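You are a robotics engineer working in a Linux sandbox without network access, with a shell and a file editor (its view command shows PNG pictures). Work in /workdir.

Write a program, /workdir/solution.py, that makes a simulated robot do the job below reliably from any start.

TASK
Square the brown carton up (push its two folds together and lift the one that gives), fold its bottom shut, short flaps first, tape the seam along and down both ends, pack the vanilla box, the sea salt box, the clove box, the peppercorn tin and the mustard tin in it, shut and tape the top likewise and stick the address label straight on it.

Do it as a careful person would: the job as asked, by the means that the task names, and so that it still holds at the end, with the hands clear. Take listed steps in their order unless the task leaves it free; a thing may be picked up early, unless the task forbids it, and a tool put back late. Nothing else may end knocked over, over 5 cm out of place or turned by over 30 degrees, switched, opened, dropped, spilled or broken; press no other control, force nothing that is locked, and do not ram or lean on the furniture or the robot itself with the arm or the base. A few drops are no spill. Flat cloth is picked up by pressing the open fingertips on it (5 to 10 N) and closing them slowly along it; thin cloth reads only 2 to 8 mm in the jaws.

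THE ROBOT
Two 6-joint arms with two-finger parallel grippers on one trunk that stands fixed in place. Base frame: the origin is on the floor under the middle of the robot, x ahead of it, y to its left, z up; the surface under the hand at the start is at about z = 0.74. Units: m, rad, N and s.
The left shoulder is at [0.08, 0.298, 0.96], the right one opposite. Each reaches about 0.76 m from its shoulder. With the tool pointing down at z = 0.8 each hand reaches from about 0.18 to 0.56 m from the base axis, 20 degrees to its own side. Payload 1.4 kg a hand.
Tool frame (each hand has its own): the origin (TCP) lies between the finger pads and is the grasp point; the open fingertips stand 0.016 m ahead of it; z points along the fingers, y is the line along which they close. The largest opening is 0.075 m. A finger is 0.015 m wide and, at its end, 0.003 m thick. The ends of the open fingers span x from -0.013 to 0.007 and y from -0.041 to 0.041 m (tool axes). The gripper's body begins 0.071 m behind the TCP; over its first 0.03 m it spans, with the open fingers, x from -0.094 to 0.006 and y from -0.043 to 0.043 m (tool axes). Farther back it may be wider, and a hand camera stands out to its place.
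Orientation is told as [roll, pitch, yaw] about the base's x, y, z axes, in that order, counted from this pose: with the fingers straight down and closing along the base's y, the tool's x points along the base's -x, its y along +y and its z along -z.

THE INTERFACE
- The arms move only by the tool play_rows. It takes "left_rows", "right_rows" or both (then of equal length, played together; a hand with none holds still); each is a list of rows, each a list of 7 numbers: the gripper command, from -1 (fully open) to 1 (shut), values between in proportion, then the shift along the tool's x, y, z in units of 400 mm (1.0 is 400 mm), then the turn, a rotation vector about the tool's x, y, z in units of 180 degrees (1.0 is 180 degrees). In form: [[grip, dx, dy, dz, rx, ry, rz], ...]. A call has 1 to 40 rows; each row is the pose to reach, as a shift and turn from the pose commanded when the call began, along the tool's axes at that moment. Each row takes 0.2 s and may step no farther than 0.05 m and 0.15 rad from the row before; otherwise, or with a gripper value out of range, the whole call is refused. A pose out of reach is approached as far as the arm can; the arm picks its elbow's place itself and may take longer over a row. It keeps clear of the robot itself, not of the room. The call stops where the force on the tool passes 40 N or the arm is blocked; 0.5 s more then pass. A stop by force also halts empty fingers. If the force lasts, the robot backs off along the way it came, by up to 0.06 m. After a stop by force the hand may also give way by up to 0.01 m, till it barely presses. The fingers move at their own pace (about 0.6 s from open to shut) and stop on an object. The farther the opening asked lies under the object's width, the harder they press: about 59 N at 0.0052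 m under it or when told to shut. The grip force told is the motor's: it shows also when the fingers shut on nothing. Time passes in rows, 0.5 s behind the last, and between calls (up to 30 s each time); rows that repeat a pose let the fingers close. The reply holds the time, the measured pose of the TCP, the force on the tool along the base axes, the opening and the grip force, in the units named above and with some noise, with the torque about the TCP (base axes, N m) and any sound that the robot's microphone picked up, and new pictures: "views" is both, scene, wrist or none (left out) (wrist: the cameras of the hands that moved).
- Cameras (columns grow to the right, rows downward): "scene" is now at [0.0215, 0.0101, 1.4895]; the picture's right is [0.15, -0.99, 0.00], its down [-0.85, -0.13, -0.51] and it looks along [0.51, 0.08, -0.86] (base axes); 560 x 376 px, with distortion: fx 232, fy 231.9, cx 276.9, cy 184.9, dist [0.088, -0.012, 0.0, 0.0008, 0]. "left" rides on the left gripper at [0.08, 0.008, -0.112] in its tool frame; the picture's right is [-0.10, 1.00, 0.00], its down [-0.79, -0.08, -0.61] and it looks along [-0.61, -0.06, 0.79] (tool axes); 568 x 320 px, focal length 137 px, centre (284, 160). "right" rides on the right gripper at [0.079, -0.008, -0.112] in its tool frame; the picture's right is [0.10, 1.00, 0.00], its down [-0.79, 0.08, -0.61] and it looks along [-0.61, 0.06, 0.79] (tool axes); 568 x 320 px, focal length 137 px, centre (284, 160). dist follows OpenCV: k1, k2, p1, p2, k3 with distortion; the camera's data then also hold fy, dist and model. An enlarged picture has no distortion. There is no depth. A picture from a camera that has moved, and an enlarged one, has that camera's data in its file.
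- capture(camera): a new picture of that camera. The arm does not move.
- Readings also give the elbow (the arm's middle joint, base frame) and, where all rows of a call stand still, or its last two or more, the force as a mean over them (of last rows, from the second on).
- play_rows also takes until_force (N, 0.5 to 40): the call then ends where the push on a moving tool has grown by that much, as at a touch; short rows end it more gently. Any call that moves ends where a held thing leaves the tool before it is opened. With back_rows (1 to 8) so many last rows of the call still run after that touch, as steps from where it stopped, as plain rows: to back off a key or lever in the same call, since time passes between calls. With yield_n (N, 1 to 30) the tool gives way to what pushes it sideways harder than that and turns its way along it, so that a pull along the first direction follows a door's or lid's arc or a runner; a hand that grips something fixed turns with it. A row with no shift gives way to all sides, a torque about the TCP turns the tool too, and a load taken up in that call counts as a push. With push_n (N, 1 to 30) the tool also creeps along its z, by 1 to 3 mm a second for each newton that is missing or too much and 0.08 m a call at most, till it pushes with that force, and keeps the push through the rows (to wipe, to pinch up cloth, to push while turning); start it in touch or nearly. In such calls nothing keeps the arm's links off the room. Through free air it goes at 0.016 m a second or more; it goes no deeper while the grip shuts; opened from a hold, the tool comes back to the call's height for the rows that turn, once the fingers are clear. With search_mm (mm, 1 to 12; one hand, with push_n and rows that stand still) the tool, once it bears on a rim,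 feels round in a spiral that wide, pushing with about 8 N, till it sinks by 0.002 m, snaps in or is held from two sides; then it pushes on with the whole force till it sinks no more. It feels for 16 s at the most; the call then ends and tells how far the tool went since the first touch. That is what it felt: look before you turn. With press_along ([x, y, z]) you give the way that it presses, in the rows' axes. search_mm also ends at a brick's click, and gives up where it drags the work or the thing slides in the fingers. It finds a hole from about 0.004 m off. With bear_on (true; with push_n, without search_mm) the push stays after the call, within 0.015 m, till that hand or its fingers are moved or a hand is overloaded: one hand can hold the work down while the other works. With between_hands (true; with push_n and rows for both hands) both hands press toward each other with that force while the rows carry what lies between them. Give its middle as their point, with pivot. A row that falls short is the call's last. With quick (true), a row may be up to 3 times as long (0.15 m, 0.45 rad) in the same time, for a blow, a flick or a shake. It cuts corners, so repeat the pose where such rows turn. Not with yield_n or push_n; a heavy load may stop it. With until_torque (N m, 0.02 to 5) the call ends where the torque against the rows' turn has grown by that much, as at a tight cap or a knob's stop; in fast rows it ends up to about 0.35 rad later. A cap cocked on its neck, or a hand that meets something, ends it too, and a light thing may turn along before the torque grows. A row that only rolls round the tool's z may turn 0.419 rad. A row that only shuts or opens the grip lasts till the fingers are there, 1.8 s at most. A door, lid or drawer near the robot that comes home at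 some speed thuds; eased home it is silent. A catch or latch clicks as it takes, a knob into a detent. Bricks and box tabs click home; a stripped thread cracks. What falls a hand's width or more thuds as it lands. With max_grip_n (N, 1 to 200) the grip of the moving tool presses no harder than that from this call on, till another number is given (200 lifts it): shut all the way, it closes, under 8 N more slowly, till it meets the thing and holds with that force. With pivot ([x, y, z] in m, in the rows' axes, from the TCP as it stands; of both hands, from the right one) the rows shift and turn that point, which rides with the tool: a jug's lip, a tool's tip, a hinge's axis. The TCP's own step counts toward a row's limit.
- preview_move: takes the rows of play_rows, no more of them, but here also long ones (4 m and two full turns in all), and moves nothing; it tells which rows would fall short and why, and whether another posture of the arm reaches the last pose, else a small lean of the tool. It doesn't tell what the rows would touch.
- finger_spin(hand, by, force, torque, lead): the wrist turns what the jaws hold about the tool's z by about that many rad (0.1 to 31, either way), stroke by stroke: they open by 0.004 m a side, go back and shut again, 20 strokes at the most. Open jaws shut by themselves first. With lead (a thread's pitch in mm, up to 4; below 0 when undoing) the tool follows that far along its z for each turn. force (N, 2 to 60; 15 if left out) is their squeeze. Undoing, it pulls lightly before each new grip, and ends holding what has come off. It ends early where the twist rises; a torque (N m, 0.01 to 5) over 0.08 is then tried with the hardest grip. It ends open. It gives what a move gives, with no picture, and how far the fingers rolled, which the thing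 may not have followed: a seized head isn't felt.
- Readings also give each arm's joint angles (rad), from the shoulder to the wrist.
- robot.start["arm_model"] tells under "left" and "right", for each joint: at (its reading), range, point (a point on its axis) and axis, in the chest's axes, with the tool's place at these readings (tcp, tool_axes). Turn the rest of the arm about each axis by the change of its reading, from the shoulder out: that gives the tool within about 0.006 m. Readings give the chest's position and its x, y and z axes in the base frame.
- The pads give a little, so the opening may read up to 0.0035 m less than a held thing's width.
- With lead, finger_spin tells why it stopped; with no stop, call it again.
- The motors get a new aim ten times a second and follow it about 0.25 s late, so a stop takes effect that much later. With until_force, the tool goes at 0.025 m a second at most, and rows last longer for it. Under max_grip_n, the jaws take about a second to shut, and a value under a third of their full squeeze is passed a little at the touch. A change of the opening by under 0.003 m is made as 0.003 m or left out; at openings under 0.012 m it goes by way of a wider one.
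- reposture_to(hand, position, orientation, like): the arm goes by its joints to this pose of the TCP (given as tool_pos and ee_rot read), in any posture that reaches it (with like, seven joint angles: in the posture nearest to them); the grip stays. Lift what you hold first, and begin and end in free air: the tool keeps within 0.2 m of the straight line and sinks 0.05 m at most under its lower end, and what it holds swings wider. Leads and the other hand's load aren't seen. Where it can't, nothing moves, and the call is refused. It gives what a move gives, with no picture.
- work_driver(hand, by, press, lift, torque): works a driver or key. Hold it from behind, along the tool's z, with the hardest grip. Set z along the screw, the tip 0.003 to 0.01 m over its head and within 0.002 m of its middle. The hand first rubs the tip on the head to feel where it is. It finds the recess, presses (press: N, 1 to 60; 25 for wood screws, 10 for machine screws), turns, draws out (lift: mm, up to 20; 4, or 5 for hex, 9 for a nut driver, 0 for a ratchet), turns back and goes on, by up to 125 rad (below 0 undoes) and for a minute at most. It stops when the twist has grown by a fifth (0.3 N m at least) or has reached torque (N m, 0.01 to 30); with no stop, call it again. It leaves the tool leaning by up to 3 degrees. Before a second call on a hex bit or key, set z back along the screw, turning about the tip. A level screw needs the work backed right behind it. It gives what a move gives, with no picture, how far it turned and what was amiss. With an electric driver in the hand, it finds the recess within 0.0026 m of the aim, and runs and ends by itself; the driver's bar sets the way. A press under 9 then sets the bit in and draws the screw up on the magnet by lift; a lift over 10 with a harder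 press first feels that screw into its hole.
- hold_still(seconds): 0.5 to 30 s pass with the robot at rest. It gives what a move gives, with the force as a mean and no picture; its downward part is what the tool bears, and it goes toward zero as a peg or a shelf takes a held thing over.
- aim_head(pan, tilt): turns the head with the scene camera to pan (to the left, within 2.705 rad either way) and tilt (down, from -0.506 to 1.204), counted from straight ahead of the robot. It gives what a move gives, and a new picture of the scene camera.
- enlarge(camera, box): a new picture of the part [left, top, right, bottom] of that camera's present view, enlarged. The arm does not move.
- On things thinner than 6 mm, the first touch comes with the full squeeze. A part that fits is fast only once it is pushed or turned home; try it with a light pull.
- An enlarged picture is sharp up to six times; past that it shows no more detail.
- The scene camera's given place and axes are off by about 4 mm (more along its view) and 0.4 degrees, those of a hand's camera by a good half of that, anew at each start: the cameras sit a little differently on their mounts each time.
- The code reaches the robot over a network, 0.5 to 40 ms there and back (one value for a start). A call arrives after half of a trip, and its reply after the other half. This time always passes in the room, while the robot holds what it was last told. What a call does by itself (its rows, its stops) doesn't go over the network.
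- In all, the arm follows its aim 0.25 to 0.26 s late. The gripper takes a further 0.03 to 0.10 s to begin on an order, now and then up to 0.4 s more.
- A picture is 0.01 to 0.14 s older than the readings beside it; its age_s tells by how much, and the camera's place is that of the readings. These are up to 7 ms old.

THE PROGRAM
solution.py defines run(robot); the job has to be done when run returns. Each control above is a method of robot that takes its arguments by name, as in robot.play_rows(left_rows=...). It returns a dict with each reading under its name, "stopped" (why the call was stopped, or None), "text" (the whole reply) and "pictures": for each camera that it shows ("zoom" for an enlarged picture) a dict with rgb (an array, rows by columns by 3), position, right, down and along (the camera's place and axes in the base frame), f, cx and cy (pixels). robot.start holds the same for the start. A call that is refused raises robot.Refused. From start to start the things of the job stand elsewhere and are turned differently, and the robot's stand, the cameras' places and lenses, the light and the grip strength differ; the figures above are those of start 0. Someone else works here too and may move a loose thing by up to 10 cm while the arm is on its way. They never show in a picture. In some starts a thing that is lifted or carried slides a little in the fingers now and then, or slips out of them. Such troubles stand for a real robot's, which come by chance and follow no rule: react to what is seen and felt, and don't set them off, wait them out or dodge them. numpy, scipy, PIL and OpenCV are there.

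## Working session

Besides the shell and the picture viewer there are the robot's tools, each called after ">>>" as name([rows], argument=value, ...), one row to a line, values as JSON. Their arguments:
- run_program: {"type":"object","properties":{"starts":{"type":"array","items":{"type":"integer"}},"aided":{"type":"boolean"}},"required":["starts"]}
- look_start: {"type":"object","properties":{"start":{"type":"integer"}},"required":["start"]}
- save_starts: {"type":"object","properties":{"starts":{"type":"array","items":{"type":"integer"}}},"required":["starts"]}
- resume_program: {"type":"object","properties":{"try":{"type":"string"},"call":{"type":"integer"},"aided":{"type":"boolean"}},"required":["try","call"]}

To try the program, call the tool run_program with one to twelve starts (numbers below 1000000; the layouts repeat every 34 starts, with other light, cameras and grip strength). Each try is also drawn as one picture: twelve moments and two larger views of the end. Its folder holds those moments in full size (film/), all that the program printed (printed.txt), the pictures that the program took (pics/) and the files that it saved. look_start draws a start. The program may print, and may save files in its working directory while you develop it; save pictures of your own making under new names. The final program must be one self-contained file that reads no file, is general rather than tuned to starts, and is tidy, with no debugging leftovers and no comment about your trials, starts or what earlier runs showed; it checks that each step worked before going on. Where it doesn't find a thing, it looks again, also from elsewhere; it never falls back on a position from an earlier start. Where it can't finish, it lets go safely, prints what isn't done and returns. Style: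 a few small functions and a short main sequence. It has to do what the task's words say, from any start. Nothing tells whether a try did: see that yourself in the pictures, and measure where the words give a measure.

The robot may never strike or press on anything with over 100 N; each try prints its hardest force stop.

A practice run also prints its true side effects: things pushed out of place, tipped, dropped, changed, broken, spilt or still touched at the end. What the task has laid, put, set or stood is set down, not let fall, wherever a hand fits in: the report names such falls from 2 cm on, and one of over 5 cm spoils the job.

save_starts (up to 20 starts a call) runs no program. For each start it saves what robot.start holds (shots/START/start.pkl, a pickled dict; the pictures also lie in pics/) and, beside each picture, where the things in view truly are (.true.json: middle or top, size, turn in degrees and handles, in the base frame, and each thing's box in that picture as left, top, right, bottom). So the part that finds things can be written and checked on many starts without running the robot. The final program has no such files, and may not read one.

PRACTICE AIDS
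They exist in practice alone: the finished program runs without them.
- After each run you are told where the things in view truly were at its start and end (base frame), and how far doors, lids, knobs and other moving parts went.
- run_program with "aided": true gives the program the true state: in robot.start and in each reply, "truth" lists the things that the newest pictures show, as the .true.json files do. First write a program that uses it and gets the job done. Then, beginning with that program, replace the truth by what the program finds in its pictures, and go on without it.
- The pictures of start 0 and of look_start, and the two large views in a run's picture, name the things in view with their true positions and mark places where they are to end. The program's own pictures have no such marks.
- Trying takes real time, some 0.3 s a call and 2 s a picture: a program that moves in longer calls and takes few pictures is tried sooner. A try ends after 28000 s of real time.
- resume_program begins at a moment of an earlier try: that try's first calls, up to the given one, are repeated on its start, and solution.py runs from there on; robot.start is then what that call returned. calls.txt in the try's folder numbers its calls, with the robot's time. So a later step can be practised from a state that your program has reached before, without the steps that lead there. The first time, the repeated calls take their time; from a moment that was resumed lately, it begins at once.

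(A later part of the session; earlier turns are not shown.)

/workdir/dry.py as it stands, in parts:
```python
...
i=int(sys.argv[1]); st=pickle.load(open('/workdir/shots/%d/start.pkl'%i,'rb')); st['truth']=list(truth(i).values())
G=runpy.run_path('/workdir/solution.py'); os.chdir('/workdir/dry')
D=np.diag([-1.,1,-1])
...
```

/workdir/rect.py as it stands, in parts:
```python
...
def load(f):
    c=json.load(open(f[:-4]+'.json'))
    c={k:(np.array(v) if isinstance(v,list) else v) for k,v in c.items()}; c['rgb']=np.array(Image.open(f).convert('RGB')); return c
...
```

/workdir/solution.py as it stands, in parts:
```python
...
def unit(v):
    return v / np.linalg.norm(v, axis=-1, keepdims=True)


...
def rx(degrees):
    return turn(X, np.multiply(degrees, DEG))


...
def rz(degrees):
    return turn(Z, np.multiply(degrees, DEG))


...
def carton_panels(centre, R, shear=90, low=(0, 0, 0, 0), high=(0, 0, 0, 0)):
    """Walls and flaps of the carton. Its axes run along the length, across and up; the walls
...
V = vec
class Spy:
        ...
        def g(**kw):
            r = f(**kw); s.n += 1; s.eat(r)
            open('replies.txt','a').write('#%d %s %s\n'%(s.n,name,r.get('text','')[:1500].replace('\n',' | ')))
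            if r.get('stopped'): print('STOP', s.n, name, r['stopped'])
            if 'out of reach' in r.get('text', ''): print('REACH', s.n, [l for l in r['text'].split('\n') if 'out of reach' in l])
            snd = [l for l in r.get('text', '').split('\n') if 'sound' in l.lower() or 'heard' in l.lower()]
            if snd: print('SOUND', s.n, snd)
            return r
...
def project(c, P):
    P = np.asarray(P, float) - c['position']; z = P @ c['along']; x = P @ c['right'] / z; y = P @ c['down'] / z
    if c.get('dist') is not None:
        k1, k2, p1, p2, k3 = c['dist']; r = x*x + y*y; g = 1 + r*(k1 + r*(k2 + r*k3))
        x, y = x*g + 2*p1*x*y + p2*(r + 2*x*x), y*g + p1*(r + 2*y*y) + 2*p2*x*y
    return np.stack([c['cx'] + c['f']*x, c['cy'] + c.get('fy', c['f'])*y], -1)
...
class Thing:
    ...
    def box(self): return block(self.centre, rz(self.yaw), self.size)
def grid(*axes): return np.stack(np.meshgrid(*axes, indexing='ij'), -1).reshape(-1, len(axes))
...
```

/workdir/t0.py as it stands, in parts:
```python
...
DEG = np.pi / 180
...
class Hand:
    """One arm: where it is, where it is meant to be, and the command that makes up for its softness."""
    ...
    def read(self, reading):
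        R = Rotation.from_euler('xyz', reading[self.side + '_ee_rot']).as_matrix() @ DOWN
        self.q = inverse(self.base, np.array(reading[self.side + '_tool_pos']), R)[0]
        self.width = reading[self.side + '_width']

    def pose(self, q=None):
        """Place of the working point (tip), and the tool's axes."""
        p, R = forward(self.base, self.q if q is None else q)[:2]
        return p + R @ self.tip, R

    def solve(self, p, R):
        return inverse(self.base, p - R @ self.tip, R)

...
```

>>> run_program(starts=[30,5], aided=true)

```text
start 30: the program ran to its end; ended at 149 s after 78 calls; force stops 0; side effects: none; picture: runs/049_start30/film.png
truly, at the start (base frame, m): brown carton middle [0.441, -0.007, 0.742], turned -90.0 degrees; vanilla box middle [0.63, 0.241, 0.753], turned 88.0 degrees; brown carton inside top [0.396, -0.007, 0.818], turned -90.0 degrees; sea salt box middle [0.624, 0.038, 0.76], turned -25.0 degrees; clove box middle [0.67, -0.112, 0.758], turned -67.0 degrees; peppercorn tin middle [0.475, 0.169, 0.76], turned 166.0 degrees; mustard tin middle [0.38, 0.342, 0.76], turned 124.0 degrees; address label middle [0.6, -0.375, 0.815], turned -90.0 degrees; brown carton back bottom flap middle [0.352, -0.157, 0.751], turned to 0.0 degrees (shut 90.0, open 0.0); brown carton back wall middle [0.441, -0.157, 0.751], turned to 178.0 degrees (shut 90.0, open 0.0); brown carton back top flap middle [0.529, -0.157, 0.751], turned to 0.0 degrees (shut 90.0, open 0.0); brown carton front bottom flap middle [0.352, -0.007, 0.742], turned to 0.0 degrees (shut 90.0, open 0.0); brown carton left bottom flap middle [0.356, 0.023, 0.748], turned to 0.0 degrees (shut 90.0, open 0.0); brown carton left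 wall middle [0.441, 0.023, 0.748], turned to 2.0 degrees (shut 90.0, open 0.0); brown carton left top flap middle [0.526, 0.023, 0.748], turned to 0.0 degrees (shut 90.0, open 0.0); label feeder middle [0.626, -0.375, 0.777], turned -90.0 degrees
truly, at the end (base frame, m): brown carton middle [0.441, -0.007, 0.742], turned -90.0 degrees; vanilla box middle [0.63, 0.241, 0.753], turned 88.0 degrees; brown carton inside top [0.396, -0.007, 0.818], turned -90.0 degrees; sea salt box middle [0.624, 0.038, 0.76], turned -25.0 degrees; clove box middle [0.67, -0.112, 0.758], turned -67.0 degrees; peppercorn tin middle [0.475, 0.169, 0.76], turned 166.0 degrees; mustard tin middle [0.38, 0.342, 0.76], turned 124.0 degrees; address label middle [0.6, -0.375, 0.815], turned -90.0 degrees; red tape gun middle [0.494, -0.498, 0.769], turned 5.0 degrees
truly, parts that move: brown carton back bottom flap turns from 90 (shut) to 0 (open) degrees: 0 at the start, 0 to 0 on the way, 0 at the end; brown carton back wall turns from 90 (shut) to 0 (open) degrees: 178 at the start, 178 to 178 on the way, 178 at the end; brown carton back top flap turns from 90 (shut) to 0 (open) degrees: 0 at the start, 0 to 0 on the way, 0 at the end; brown carton front bottom flap turns from 90 (shut) to 0 (open) degrees: 0 at the start, 0 to 0 on the way, 0 at the end; brown carton left bottom flap turns from 90 (shut) to 0 (open) degrees: 0 at the start, 0 to 0 on the way, 0 at the end; brown carton left wall turns from 90 (shut) to 0 (open) degrees: 2 at the start, 2 to 2 on the way, 2 at the end; brown carton left top flap turns from 90 (shut) to 0 (open) degrees: 0 at the start, 0 to 0 on the way, 0 at the end; brown carton front top flap turns from 90 (shut) to 0 (open) degrees: 0 at the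 start, 0 to 0 on the way, 0 at the end
left 20
right 35

start 5: the program ran to its end; ended at 153 s after 78 calls; force stops 0; side effects: none; picture: runs/049_start5/film.png
truly, at the start (base frame, m): brown carton middle [0.45, 0.012, 0.742], turned -3.0 degrees; vanilla box middle [0.386, 0.277, 0.753], turned -67.0 degrees; brown carton inside top [0.448, -0.033, 0.818], turned -3.0 degrees; sea salt box middle [0.676, 0.411, 0.76], turned -3.0 degrees; clove box middle [0.503, 0.323, 0.758], turned 123.0 degrees; peppercorn tin middle [0.646, 0.317, 0.76], turned -72.0 degrees; mustard tin middle [0.517, 0.437, 0.76], turned -42.0 degrees; address label middle [0.516, -0.251, 0.815], turned -86.0 degrees; red tape gun middle [0.49, -0.435, 0.769], turned 15.0 degrees; label feeder middle [0.542, -0.249, 0.777], turned -86.0 degrees; brown carton left bottom flap middle [0.415, -0.071, 0.748], turned to 0.0 degrees (shut 90.0, open 0.0); brown carton front bottom flap middle [0.445, -0.077, 0.742], turned to 0.0 degrees (shut 90.0, open 0.0)
truly, at the end (base frame, m): brown carton middle [0.45, 0.012, 0.742], turned -3.0 degrees; vanilla box middle [0.386, 0.277, 0.753], turned -67.0 degrees; brown carton inside top [0.448, -0.033, 0.818], turned -3.0 degrees; sea salt box middle [0.676, 0.411, 0.76], turned -3.0 degrees; clove box middle [0.503, 0.323, 0.758], turned 123.0 degrees; peppercorn tin middle [0.646, 0.317, 0.76], turned -72.0 degrees; mustard tin middle [0.517, 0.437, 0.76], turned -42.0 degrees; address label middle [0.516, -0.251, 0.815], turned -86.0 degrees; red tape gun middle [0.49, -0.435, 0.769], turned 15.0 degrees
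truly, parts that move: brown carton left bottom flap turns from 90 (shut) to 0 (open) degrees: 0 at the start, 0 to 0 on the way, 0 at the end; brown carton front bottom flap turns from 90 (shut) to 0 (open) degrees: 0 at the start, 0 to 0 on the way, 0 at the end; brown carton left top flap turns from 90 (shut) to 0 (open) degrees: 0 at the start, 0 to 0 on the way, 0 at the end; brown carton front top flap turns from 90 (shut) to 0 (open) degrees: 0 at the start, 0 to 0 on the way, 0 at the end; brown carton left wall turns from 90 (shut) to 0 (open) degrees: 2 at the start, 2 to 2 on the way, 2 at the end; brown carton back top flap turns from 90 (shut) to 0 (open) degrees: 0 at the start, 0 to 0 on the way, 0 at the end; brown carton back wall turns from 90 (shut) to 0 (open) degrees: 178 at the start, 178 to 178 on the way, 178 at the end; brown carton right top flap turns from 90 (shut) to 0 (open) degrees: -0 at the start, -0 to -0 on the way, -0 at the end
left 22
right 20
```

```bash
cd /workdir && cat > t.py <<'EOF'
import runpy,pickle,numpy as np
globals().update(runpy.run_path('solution.py'))
C,F,log=pickle.load(open('runs/049_start30/cal.pkl','rb'))
corners = C + grid((-.126, .126), (-.18, .18), [0])[[0,1,3,2]] @ F.T
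ims=[]
for side,r,cmd in log[:2]+log[2:16:2]+log[18:25:2][:3]:
    c=list(r['pictures'].values())[0]; im=np.zeros((376,568,3),'u1'); x=c['rgb'].copy()
    cv2.polylines(x,[project(c,corners).round().astype(np.int32)],True,(0,255,255)); im[:x.shape[0],:x.shape[1]]=x; ims.append(im)
Image.fromarray(np.vstack([np.hstack(ims[k:k+3]) for k in range(0,12,3)])).save('pics/a.png')
print([ (t['name'],t.get('box')) for t in log[2][1]['truth']][:6])
EOF
python t.py
```

```text
[('brown carton', None), ('vanilla box', None), ('brown carton inside', None), ('sea salt box', None), ('clove box', None), ('peppercorn tin', None)]
```

View /workdir/pics/a.png

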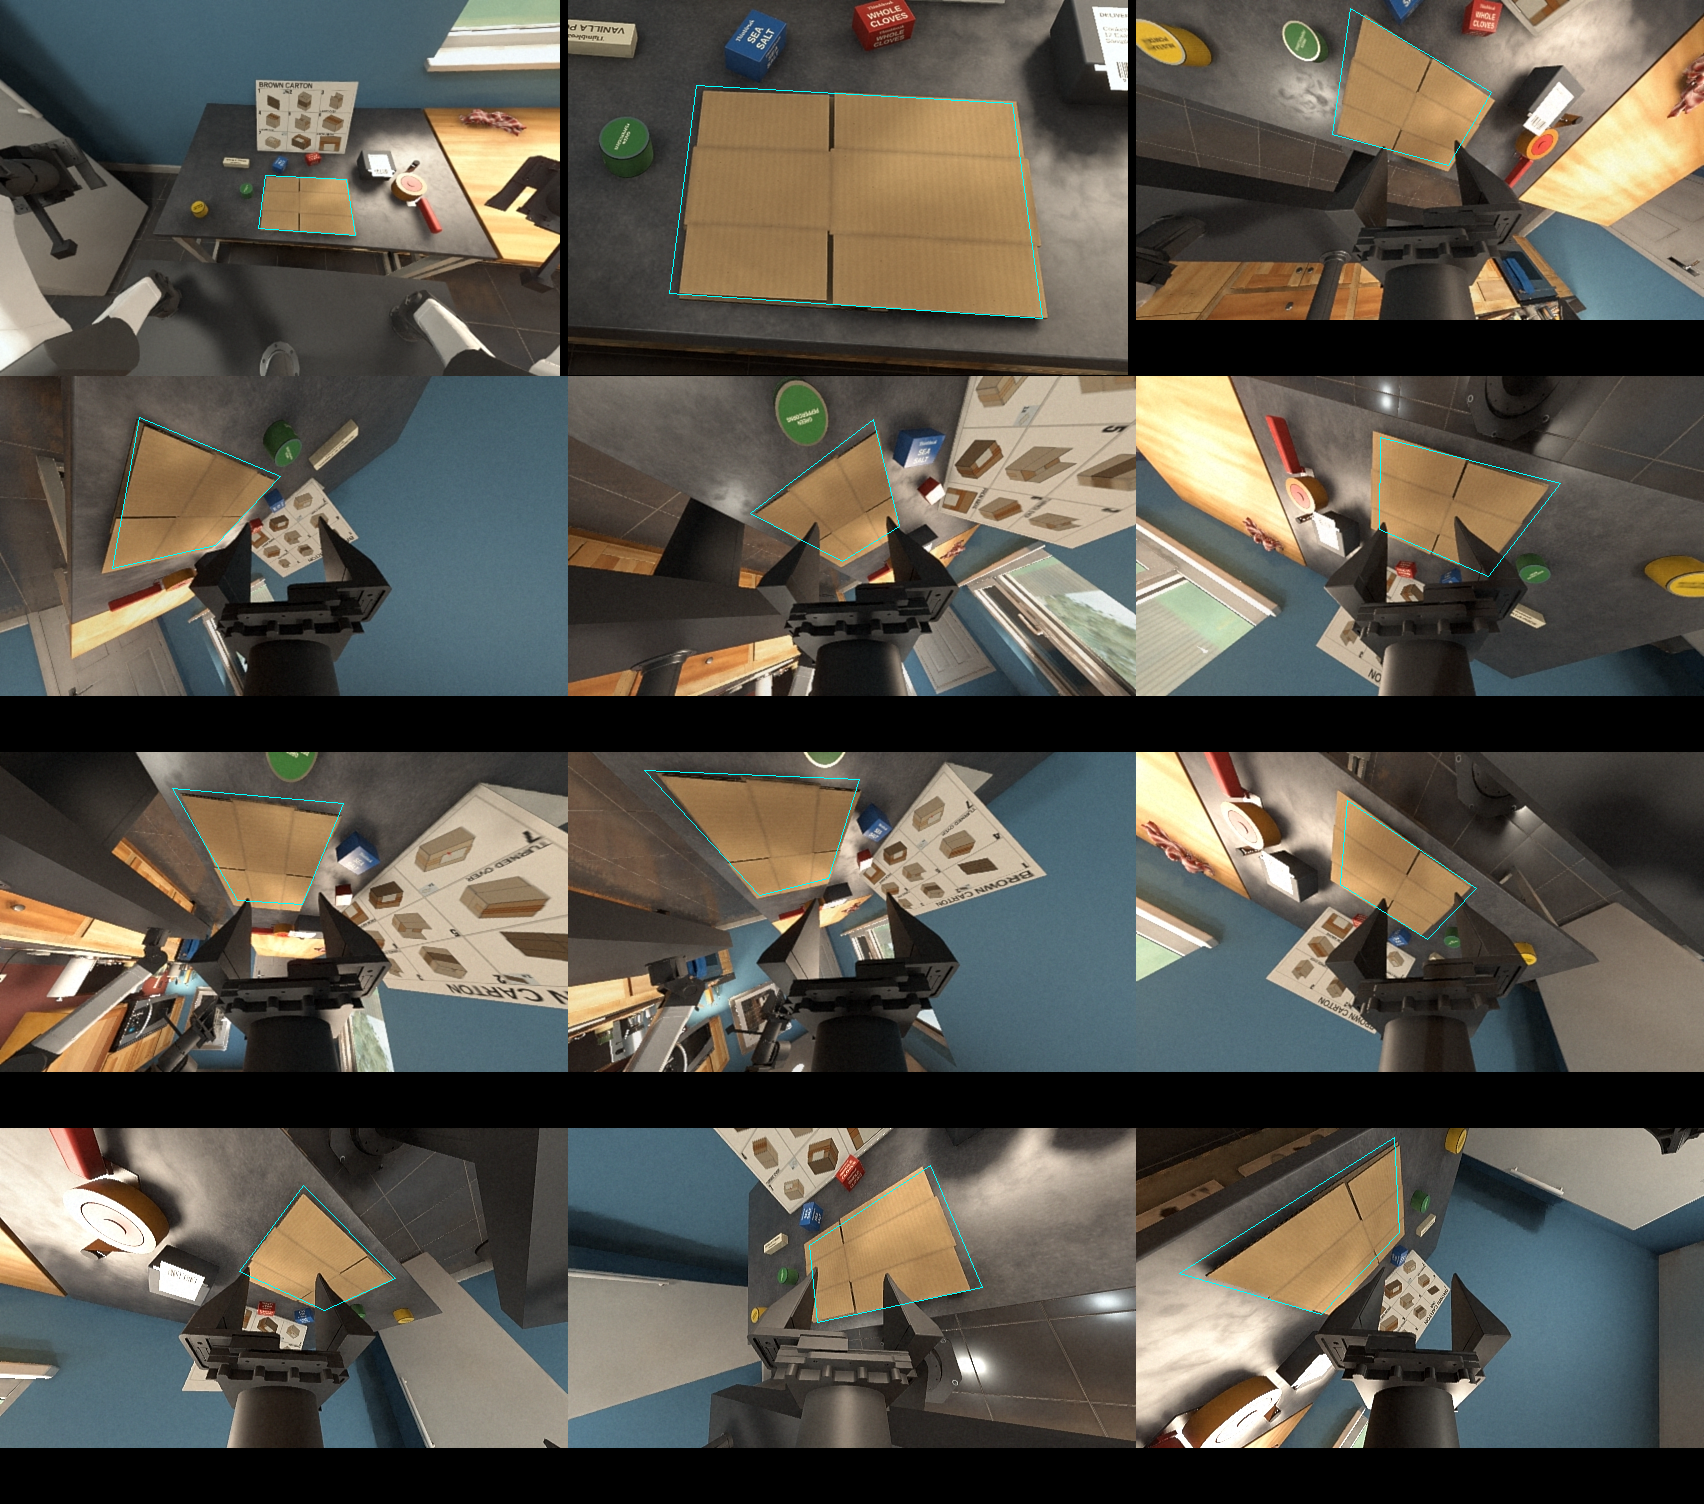

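```bash
cd /workdir && cat > vis0.py <<'EOF'
import runpy,pickle,numpy as np
globals().update(runpy.run_path('/workdir/solution.py'))
from scipy.optimize import least_squares
from scipy import ndimage
SQ = np.array([[[i, j, k] for i, j in ((-1, -1), (1, -1), (1, 1), (-1, 1))] for k in (-1, 1)], float)
def prism(box): return box[:3] + (SQ*box[3:6]) @ box[6:].reshape(3, 3).T
def edges(prisms):
    out = []
    for p in prisms:
        out += [np.stack([p, np.roll(p, 1, 1)], 2).reshape(-1, 2, 3), np.swapaxes(p, 0, 1)]
    return np.concatenate(out)
def paint(c, prisms, k=1):
    m = np.zeros(np.multiply(c['rgb'].shape[:2], k), 'u1')
    for p in prisms: cv2.fillConvexPoly(m, cv2.convexHull(((project(c, p.reshape(-1, 3))*k - .5)*16).astype(np.int32)), 1, shift=4)
    return m
def at(im, u, k=1, order=1): return ndimage.map_coordinates(im, [u[..., 1]*k - .5, u[..., 0]*k - .5], order=order, cval=np.nan if im.dtype != 'u1' else 0)
def rim(c, prisms, step=3):
    E = edges(prisms); U = project(c, E); n = np.maximum((np.linalg.norm(U[:, 1] - U[:, 0], axis=1)/step).astype(int), 1)
    i = np.repeat(np.arange(len(E)), n); t = np.concatenate([(np.arange(k) + .5)/k for k in n])[:, None]
    P = E[i, 0]*(1 - t) + E[i, 1]*t; u = project(c, P); d = unit(U[i, 1] - U[i, 0] + 1e-9)[:, ::-1]*V(1, -1)
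    m = paint(c, prisms, 4); a, b = at(m, u + .4*d, 4, 0), at(m, u - .4*d, 4, 0); keep = a != b
    d[a > b] *= -1
    keep &= at(m, u + 3*d, 4, 0) == 0
    return P[keep], u[keep], d[keep]
def seek(im, u, d, reach):
    s = np.arange(-reach - 2, reach + 2.1, .5); v = at(im, u[:, None] + s[:, None]*d[:, None]); g = np.nan_to_num(v[:, :-4] - v[:, 4:]); s = s[2:-2]
    j = np.clip((g*(1 - .3*(s/reach)**2)).argmax(1), 1, len(s) - 2); r = np.arange(len(u)); a, b, c = g[r, j - 1], g[r, j], g[r, j + 1]
    return s[j] + .5*np.clip(.5*(a - c)/np.minimum(a - 2*b + c, -1e-9), -1, 1), b
def brown(c):
    f = c['rgb'].astype(np.float32); return f[..., 0] - f[..., 2]
def moved(c, x):
    Q = Rotation.from_rotvec(x[3:]).as_matrix(); return dict(c, position=c['position'] + x[:3], **{k: Q @ c[k] for k in ('right', 'down', 'along')})
def fitcam(c, prisms, im):
    x = np.zeros(6)
    for reach in (16, 8, 4, 2, 2):
        P, u, d = rim(moved(c, x), prisms); s, g = seek(im, u, d, reach); ok = g > .4*np.percentile(g, 70); P, d, u = P[ok], d[ok], (u + s[:, None]*d)[ok]
        f = lambda x: np.concatenate([((project(moved(c, x), P) - u)*d).sum(1), x[:3]/.02*reach/8])
        r = least_squares(f, x, loss='cauchy', f_scale=reach/5, x_scale=.01); x = r.x
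    return x, (P, u, d), np.median(np.abs(r.fun))
def flat(log):
    T = {}
    for s, r, _ in log: T.update({t['name']: t for t in r['truth']})
    t = T['brown carton']; R = rz(t['yaw']) @ rx(90)
    P = carton_panels(np.zeros(3), R, 178); P = carton_panels(V(*t['centre']) - P[0][:3], R, 178)
    return P, T
EOF
cat > t.py <<'EOF'
from vis0 import *
C,F,log=pickle.load(open('runs/049_start30/cal.pkl','rb'))
P,T=flat(log)
for p in P: print(p[:6])
for n,t in T.items():
    if 'carton' in n: print(n,t.get('centre'),t.get('size'),t.get('foot_top_z'))
EOF
python t.py
```

```text
[ 0.441  -0.007   0.742   0.105   0.0018  0.0505]
[ 0.529  -0.007   0.742   0.102   0.0018  0.0375]
[ 0.353  -0.007   0.742   0.102   0.0018  0.0375]
[ 0.441  -0.0371  0.7481  0.075   0.0018  0.0505]
[ 0.5255 -0.0371  0.7481  0.072   0.0018  0.0375]
[ 0.3565 -0.0371  0.7481  0.072   0.0018  0.0375]
[0.441  0.1429 0.7507 0.105  0.0018 0.0505]
[0.529  0.1429 0.7507 0.102  0.0018 0.0375]
[0.353  0.1429 0.7507 0.102  0.0018 0.0375]
[0.441  0.173  0.7446 0.075  0.0018 0.0505]
[0.5255 0.173  0.7446 0.072  0.0018 0.0375]
[0.3565 0.173  0.7446 0.072  0.0018 0.0375]
brown carton [0.441, -0.007, 0.742] [0.21, 0.101, 0.004] [0.74, 0.743]
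brown carton inside None [0.198, 0.138] None
brown carton left wall [0.441, 0.023, 0.748] None None
brown carton left bottom flap [0.356, 0.023, 0.748] None None
brown carton left top flap [0.526, 0.023, 0.748] None None
brown carton front bottom flap [0.352, -0.007, 0.742] None None
brown carton front top flap [0.53, -0.007, 0.742] None None
brown carton back wall [0.441, -0.157, 0.751] None None
brown carton back bottom flap [0.352, -0.157, 0.751] None None
brown carton back top flap [0.529, -0.157, 0.751] None None
brown carton right bottom flap [0.356, -0.187, 0.744] None None
brown carton right wall [0.441, -0.187, 0.744] None None
brown carton right top flap [0.525, -0.187, 0.744] None None
```

```bash
cd /workdir && sed -i "s/R = rz(t\['yaw'\]) @ rx(90)/R = rz(t['yaw'] + 180) @ rx(90)/" vis0.py && cat > t.py <<'EOF'
from vis0 import *
import sys
res={}
for run in ('049_start30','049_start5'):
  C,F,log=pickle.load(open('runs/%s/cal.pkl'%run,'rb'))
  P,T=flat(log); PR=[prism(p) for p in P]; out=[]
  for side,r,cmd in log:
    c=list(r['pictures'].values())[0]
    x,obs,med=fitcam(c,PR,brown(c))
    if side in ('left','right'):
        h=Hand(side,r); p,R=h.pose(); Q=Rotation.from_rotvec(x[3:]).as_matrix(); tcp=c['position']+x[:3]+Q@(p-c['position'])
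        print(side[0],h.q.round(1),'cam',(x[:3]*1e3).round(0),'tcp',((tcp-p)*1e3).round(0),'rot',(x[3:]/DEG).round(1),'tool',(R.T@x[3:]/DEG).round(1),'%.2f'%med,len(obs[0]))
        out.append((side,h.q,cmd,c,x,obs))
    else: print(side,(x[:3]*1e3).round(0),(x[3:]/DEG).round(2),med)
  res[run]=out
pickle.dump(res,open('cal_fit.pkl','wb'))
EOF
python t.py
```

```text
scene [3. 2. 2.] [0.23 0.02 0.13] 0.15599232450548942
zoom [ 3. -1.  4.] [ 0.57  0.09 -0.05] 0.1552198134281642Traceback (most recent call last):
  File "/workdir/t.py", line 11, in <module>
    h=Hand(side,r); p,R=h.pose(); Q=Rotation.from_rotvec(x[3:]).as_matrix(); tcp=c['position']+x[:3]+Q@(p-c['position'])
  File "/workdir/solution.py", line 105, in __init__
    self.read(reading)
    ~~~~~~~~~^^^^^^^^^
  File "/workdir/solution.py", line 109, in read
    R = Rotation.from_euler('xyz', reading[self.side + '_ee_rot']).as_matrix() @ DOWN
                                   ~~~~~~~^^^^^^^^^^^^^^^^^^^^^^^
KeyError: 'left_ee_rot'
```

```bash
cd /workdir && cat >> vis0.py <<'EOF'
def cam_axes(c): return Rotation.from_matrix(np.column_stack([c['right'], c['down'], c['along']])).as_matrix()
def mount(st, side):
    h = Hand(side, st); p, R = h.pose(); c = st['pictures'][side]; return h, R.T @ (c['position'] - p), R.T @ cam_axes(c)
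EOF
python - <<'EOF'
s=open('/workdir/t.py').read()
s=s.replace("h=Hand(side,r); p,R=h.pose();","h,mp,mR=mount(pickle.load(open('shots/%s/start.pkl'%run[9:],'rb')),side); R=cam_axes(c)@mR.T; p=c['position']-R@mp; h.q=h.solve(p,R)[0];")
open('/workdir/t.py','w').write(s)
EOF
python t.py
```

```text
scene [3. 2. 2.] [0.23 0.02 0.13] 0.15599232450548942
zoom [ 3. -1.  4.] [ 0.57  0.09 -0.05] 0.1552198134281642
l [-0.8  0.8  0.7  1.4 -0.   1.8] cam [-7.  6. -1.] tcp [-3.  7. -4.] rot [ 1.6 -1.   2.8] tool [ 1.   2.2 -2.3] 0.14 174
l [-0.7  0.3  1.7  0.6  0.2 -1.7] cam [ 7. -7. -4.] tcp [ 5. -1. -7.] rot [1.5 1.5 2.6] tool [-1.3 -1.9 -2.4] 0.17 235
l [-0.7 -0.1  2.4 -0.  -0.5  0.2] cam [-14.  -1. -13.] tcp [-10.   6.  -9.] rot [-1.  -1.3  3.3] tool [-2.5  0.  -2.8] 0.38 167
l [-1.   0.7  1.2  1.2 -0.4 -0.2] cam [-3. -0. -5.] tcp [ 2.  4. -3.] rot [ 0.5 -2.1  2.1] tool [-2.1 -0.1 -2.1] 0.11 150
l [-0.4  0.4  1.8  0.6  0.3  1.5] cam [-6.  6. -2.] tcp [-2.  7. -5.] rot [1.5 0.7 2.7] tool [ 0.4  2.1 -2.3] 0.25 134
l [-0.6  0.   2.2  0.5  0.6  0. ] cam [-17.  -0. -16.] tcp [ -9.   4. -17.] rot [ 1.3 -1.4  3.4] tool [-3.1 -1.7 -1.6] 0.37 128
l [-0.7  0.7  1.1  1.1  0.3 -1. ] cam [ 3. -3. -4.] tcp [ 3.  4. -6.] rot [1.9 0.8 2.4] tool [-1.7 -0.7 -2.6] 0.18 217
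l [-0.9 -0.1  2.2  0.4  0.  -0.9] cam [-1. -3. -3.] tcp [ 1.  3. -5.] rot [1.  0.6 2.7] tool [-2.  -0.7 -2.1] 0.19 150
l [-0.3  0.7  1.1  1.2  0.5  1. ] cam [-8.  3.  1.] tcp [-4.  6. -4.] rot [2.3 0.8 2.2] tool [-0.8  2.2 -2.3] 0.26 163
l [-0.8  0.5  1.4  1.3  0.1  0.4] cam [-7.  1. -5.] tcp [-1.  5. -7.] rot [ 1.8 -1.6  2.2] tool [-2.2  0.9 -2.1] 0.18 250
l [-0.3  0.1  2.1  0.2  0.4  0.8] cam [-12.   4.  -6.] tcp [-6.  7. -8.] rot [0.2 1.1 2.9] tool [-1.2  1.5 -2.5] 0.19 163
l [-0.8  0.2  1.8  0.8  0.2  0.7] cam [-7.  4. -3.] tcp [-1.  7. -6.] rot [ 1.6 -0.8  2.8] tool [-1.8  1.6 -2.2] 0.25 227
l [-0.8  0.1  1.8  0.9  0.1 -1.4] cam [ 4. -5. -5.] tcp [ 3.  2. -4.] rot [1.7 0.1 2.5] tool [-1.4 -1.6 -2.2] 0.15 153
l [-0.4  0.4  1.4  1.1  0.4 -0.9] cam [ 1. -6. -5.] tcp [-0.  1. -8.] rot [1.8 1.1 2.6] tool [-1.5 -1.2 -2.7] 0.17 330
l [-0.7  0.3  1.7  0.6  0.2 -1.7] cam [ 9. -7. -5.] tcp [ 6.  0. -7.] rot [1.5 1.5 2.8] tool [-1.2 -2.  -2.6] 0.16 234
l [-0.8  0.8  0.7  1.4 -0.   1.8] cam [-5.  7. -2.] tcp [-1.  7. -4.] rot [ 1.4 -1.1  2.6] tool [ 0.8  2.1 -2.1] 0.16 177
r [ 0.1  0.   2.   0.8 -0.1 -0.4] cam [ 0. -4.  1.] tcp [-2. -4. -1.] rot [-0.1  1.3  0. ] tool [-0.6  1.1  0.2] 0.14 119
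r [-0.4  0.4  2.1  0.6 -0.9  1.9] cam [ 7.  3. -2.] tcp [ 2.  4. -2.] rot [0.3 2.  0.3] tool [ 1.3 -0.9  1.3] 0.17 190
r [ 0.9 -0.2  2.8 -0.3  0.5 -1.9] cam [10. -3.  3.] tcp [ 6. -6. -0.] rot [-1.7  1.9  0.4] tool [-1.9 -1.3 -1.2] 0.13 215
r [1.  0.2 1.9 1.3 0.5 1.4] cam [-8.  0. -5.] tcp [-6. -1.  1.] rot [-2.9 -1.3  1. ] tool [ 1.7 -2.5 -1.2] 0.46 165
r [ 0.1 -0.5  2.8 -0.1 -0.7  0.8] cam [-1. -1. -1.] tcp [-1. -3. -6.] rot [-0.7  1.9 -0.5] tool [1.6 0.6 1.3] 0.16 188
r [ 0.8 -0.2  2.2  1.2  0.5 -1.9] cam [ 8. -5.  0.] tcp [ 6. -7.  1.] rot [-1.  1. -0.] tool [-1.2 -0.4 -0.6] 0.15 345
r [-0.2 -0.2  2.4  0.5 -0.6 -1.6] cam [ 1. -2. -5.] tcp [-1. -1. -5.] rot [0.4 1.7 0. ] tool [-1.4 -0.1  1. ] 0.17 144
r [ 0.8 -0.4  2.5  0.7  0.3  0.7] cam [-10.   2.   7.] tcp [-10.  -1.   5.] rot [-3.5  0.6  0.5] tool [ 2.8  0.6 -2.1] 0.34 123
r [ 0.6 -0.6  2.7  0.3  0.3 -0.4] cam [-2. -6. -3.] tcp [-2. -6. -6.] rot [-1.   0.7  0.3] tool [-0.2  1.  -0.8] 0.18 146
r [ 0.5 -0.   2.1  0.4 -0.2  1.4] cam [ 2.  3. -0.] tcp [-0. -1. -3.] rot [-2.2  1.6 -0.2] tool [ 2.6 -0.8  0.1] 0.10 171
r [ 0.1  0.5  1.3  1.3 -0.3  0. ] cam [ 3. -0.  3.] tcp [ 0. -1.  1.] rot [-0.7  1.3  0.3] tool [0.6 1.4 0. ] 0.18 311
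r [ 0.4 -0.4  2.6  0.3 -0.  -1.3] cam [ 1. -7. -3.] tcp [-0. -8. -5.] rot [-0.4  1.4 -0.2] tool [-1.4  0.3  0.3] 0.15 172
r [ 0.2  0.1  2.   1.2 -0.3 -1.3] cam [ 6. -4.  4.] tcp [ 4. -5.  3.] rot [-0.8  1.1  0.3] tool [-1.   1.   0.1] 0.13 191
r [-0.2 -0.4  2.6  0.5 -1.   0.3] cam [ 1. -3. -1.] tcp [-1. -2. -4.] rot [0.1 1.7 0.3] tool [0.5 1.1 1.2] 0.15 159
r [-0.4  0.4  2.1  0.6 -0.9  1.9] cam [ 8.  2. -2.] tcp [ 3.  3. -2.] rot [0.4 2.2 0.4] tool [ 1.5 -0.9  1.4] 0.16 176
r [ 0.1  0.   2.   0.8 -0.1 -0.4] cam [-1. -4. -2.] tcp [-2. -4. -3.] rot [ 0.4  1.1 -0.1] tool [-0.9  0.7  0.4] 0.19 128
scene [ -1.   0. -22.] [ 0.25 -1.14  0.36] 0.1637538905227528
zoom [  1.  -1. -18.] [ 0.29 -0.85  0.49] 0.3043682686349206
l [-1.1  0.7  1.1  1.2 -0.5  0.2] cam [-19.  -6.  -9.] tcp [-10.  -9.  -1.] rot [-2.3 -4.4  1. ] tool [-3.5 -2.4 -2.8] 0.19 171
l [ 0.   0.1  2.4 -0.4  0.8  1.6] cam [-16.  11.   3.] tcp [-12.  12.   5.] rot [-0.5 -2.7  1.5] tool [-2.7  1.1  1. ] 0.26 121
l [-0.2  0.3  1.7  1.   0.8 -1.9] cam [-11. -10.  -1.] tcp [-5. -3. -3.] rot [ 2.8 -2.5  1.2] tool [ 3.  -2.4  0.7] 0.16 222
l [-0.7 -0.1  2.4 -0.  -0.4  0.2] cam [-13.   5.  -9.] tcp [-10.   6.   3.] rot [-3.6 -3.7  1.4] tool [-1.6 -3.9 -3.3] 0.42 138
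l [-0.2  0.8  0.7  1.4  0.7 -0.4] cam [ -8. -24.   5.] tcp [ -4. -15.   3.] rot [ 4.4 -2.   1. ] tool [-4.  -2.9  0.6] 0.20 248
l [-0.2  0.6  1.2  1.1  0.3  1. ] cam [-13.   4.  -2.] tcp [-7.  6. -1.] rot [ 0.8 -3.7  0.9] tool [-3.8 -0.3  0.6] 0.40 140
l [-0.7  0.6  1.1  1.4 -0.2 -1.3] cam [-9. -7. -9.] tcp [-3. -6. -3.] rot [-0.6 -4.5  1.5] tool [ 2.9 -3.2 -2.2] 0.15 158
l [-0.2  0.2  1.9  0.3  0.4  0.9] cam [-12.  10.  -1.] tcp [-6. 13.  3.] rot [-0.9 -2.2  2.3] tool [-3. -1. -1.] 0.34 171
l [-0.2  0.3  2.   0.4  0.5 -1.1] cam [ -9. -12.  -1.] tcp [-4. -5.  3.] rot [ 2.1 -2.7  2. ] tool [ 0.7 -3.9  0.4] 0.16 170
l [-0.7  0.2  1.9  1.   0.1  0.7] cam [-15.  -7.  -1.] tcp [-5. -6. -0.] rot [ 0.1 -4.1  1.9] tool [-4.3 -0.6 -1.2] 0.14 159
l [-0.3  0.9  0.9  1.1  0.4 -1.7] cam [-11.  -5.  -3.] tcp [-5. -2.  0.] rot [ 1.  -3.   1.9] tool [ 3.1 -1.9 -0.3] 0.14 201
l [-0.6  0.8  0.8  1.2 -0.4  0.8] cam [-15. -10.   2.] tcp [-6. -8.  6.] rot [-0.  -3.7  1.9] tool [-3.5  0.2 -2.3] 0.11 248
l [-0.8  0.5  1.4  1.3  0.1  0.4] cam [-15.  -7.  -6.] tcp [-5. -7. -5.] rot [-0.1 -4.3  1.5] tool [-4.1 -1.7 -0.9] 0.18 210
l [-0.5  0.   2.2  0.2 -0.   0.8] cam [-13.   7.   2.] tcp [-7.  9.  9.] rot [-2.  -2.5  2.4] tool [-3.1 -1.2 -2.1] 0.31 290
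l [ 0.   0.1  2.4 -0.4  0.8  1.6] cam [-19.  10.   2.] tcp [-13.  11.   4.] rot [-0.4 -2.9  1.8] tool [-2.9  1.4  1.1] 0.31 119
l [-1.1  0.7  1.1  1.2 -0.5  0.2] cam [-18.  -5.  -9.] tcp [-10.  -8.  -1.] rot [-2.2 -4.4  0.9] tool [-3.5 -2.4 -2.7] 0.18 171
r [ 0.2  0.4  1.5  1.2 -0.4  1.3] cam [ 9. -0. -3.] tcp [ 5. -2. -3.] rot [-0.8  1.3 -0.5] tool [ 1.3 -0.1  1. ] 0.13 280
r [ 0.2  0.2  2.2 -0.  -0.6 -1.9] cam [-1.  5. -6.] tcp [-4.  4. -6.] rot [-0.   1.9  0.2] tool [-1.4 -0.9  1.1] 0.08 139
r [ 0.6  0.6  1.   1.1  0.2 -0.8] cam [ 5.  7. -3.] tcp [ 3.  5. -7.] rot [-1.5  1.7  0.1] tool [-1.5  1.6 -0.7] 0.12 232
r [ 0.5 -0.1  2.5 -0.2  0.4 -0.3] cam [3. 0. 1.] tcp [ 2.  1. -3.] rot [-0.8  1.3  0.6] tool [-0.8  1.1 -1. ] 0.13 181
r [ 0.2 -0.1  2.5 -0.  -0.6  1.9] cam [ 7.  6. -3.] tcp [ 4.  3. -5.] rot [-1.8  1.6  0.2] tool [ 1.8 -1.5  0.1] 0.17 229
r [1.  0.9 0.7 0.9 0.6 1.7] cam [  4.   2. -33.] tcp [  4.  -2. -26.] rot [-5.2 -1.  -0.3] tool [ 1.6 -3.4 -3.7] 0.60 202
r [1.  0.6 1.4 1.1 0.7 0.4] cam [ 7. -5. -8.] tcp [ 7. -7. -8.] rot [-1.1  0.2 -0.2] tool [ 0.7  0.7 -0.5] 0.17 130
r [ 0.7 -0.   2.1  0.5  0.2 -1.4] cam [ 1.  5. -8.] tcp [ -2.   3. -10.] rot [-1.1  1.3  0.2] tool [-1.6  0.3 -0.6] 0.10 168
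r [ 0.3  0.1  2.4 -0.2 -0.6  0.8] cam [ 4. -1. -2.] tcp [ 3. -1. -4.] rot [-0.6  1.  -0. ] tool [0.9 0.5 0.5] 0.19 147
r [ 0.3  0.4  1.5  1.  -0.5  0.4] cam [ 7.  2. -1.] tcp [ 5.  1. -3.] rot [-0.2  1.3 -0.3] tool [0.3 1.  0.8] 0.17 257
r [ 0.   0.2  2.   1.  -0.8  1.8] cam [ 3. -1. -5.] tcp [ 1. -0. -5.] rot [ 0.1  1.1 -0.3] tool [0.6 0.  1. ] 0.13 243
r [ 0.9  0.1  2.1  0.5  0.4 -0.2] cam [ 4.  1. -7.] tcp [ 4. -2. -9.] rot [-1.5  0.5 -0.3] tool [ 0.3  1.5 -0.6] 0.17 117
r [0.7 0.3 1.8 0.9 0.2 0.9] cam [9. 2. 1.] tcp [ 7. -2. -1.] rot [-2.3  1.4  0. ] tool [ 2.4  1.  -0.7] 0.19 147
r [ 0.5  0.2  2.   0.1  0.1 -0.6] cam [ 2.  3. -3.] tcp [ 1.  3. -6.] rot [-0.7  1.3  0.3] tool [-1.1  1.  -0.4] 0.13 215
r [ 0.2  0.2  2.2 -0.  -0.6 -1.9] cam [-1.  4. -6.] tcp [-4.  4. -6.] rot [-0.1  1.9  0.2] tool [-1.4 -0.8  1. ] 0.08 136
r [ 0.2  0.4  1.5  1.2 -0.4  1.3] cam [ 9. -1. -3.] tcp [ 5. -3. -4.] rot [-0.8  1.4 -0.5] tool [ 1.3 -0.   1. ] 0.14 287
```

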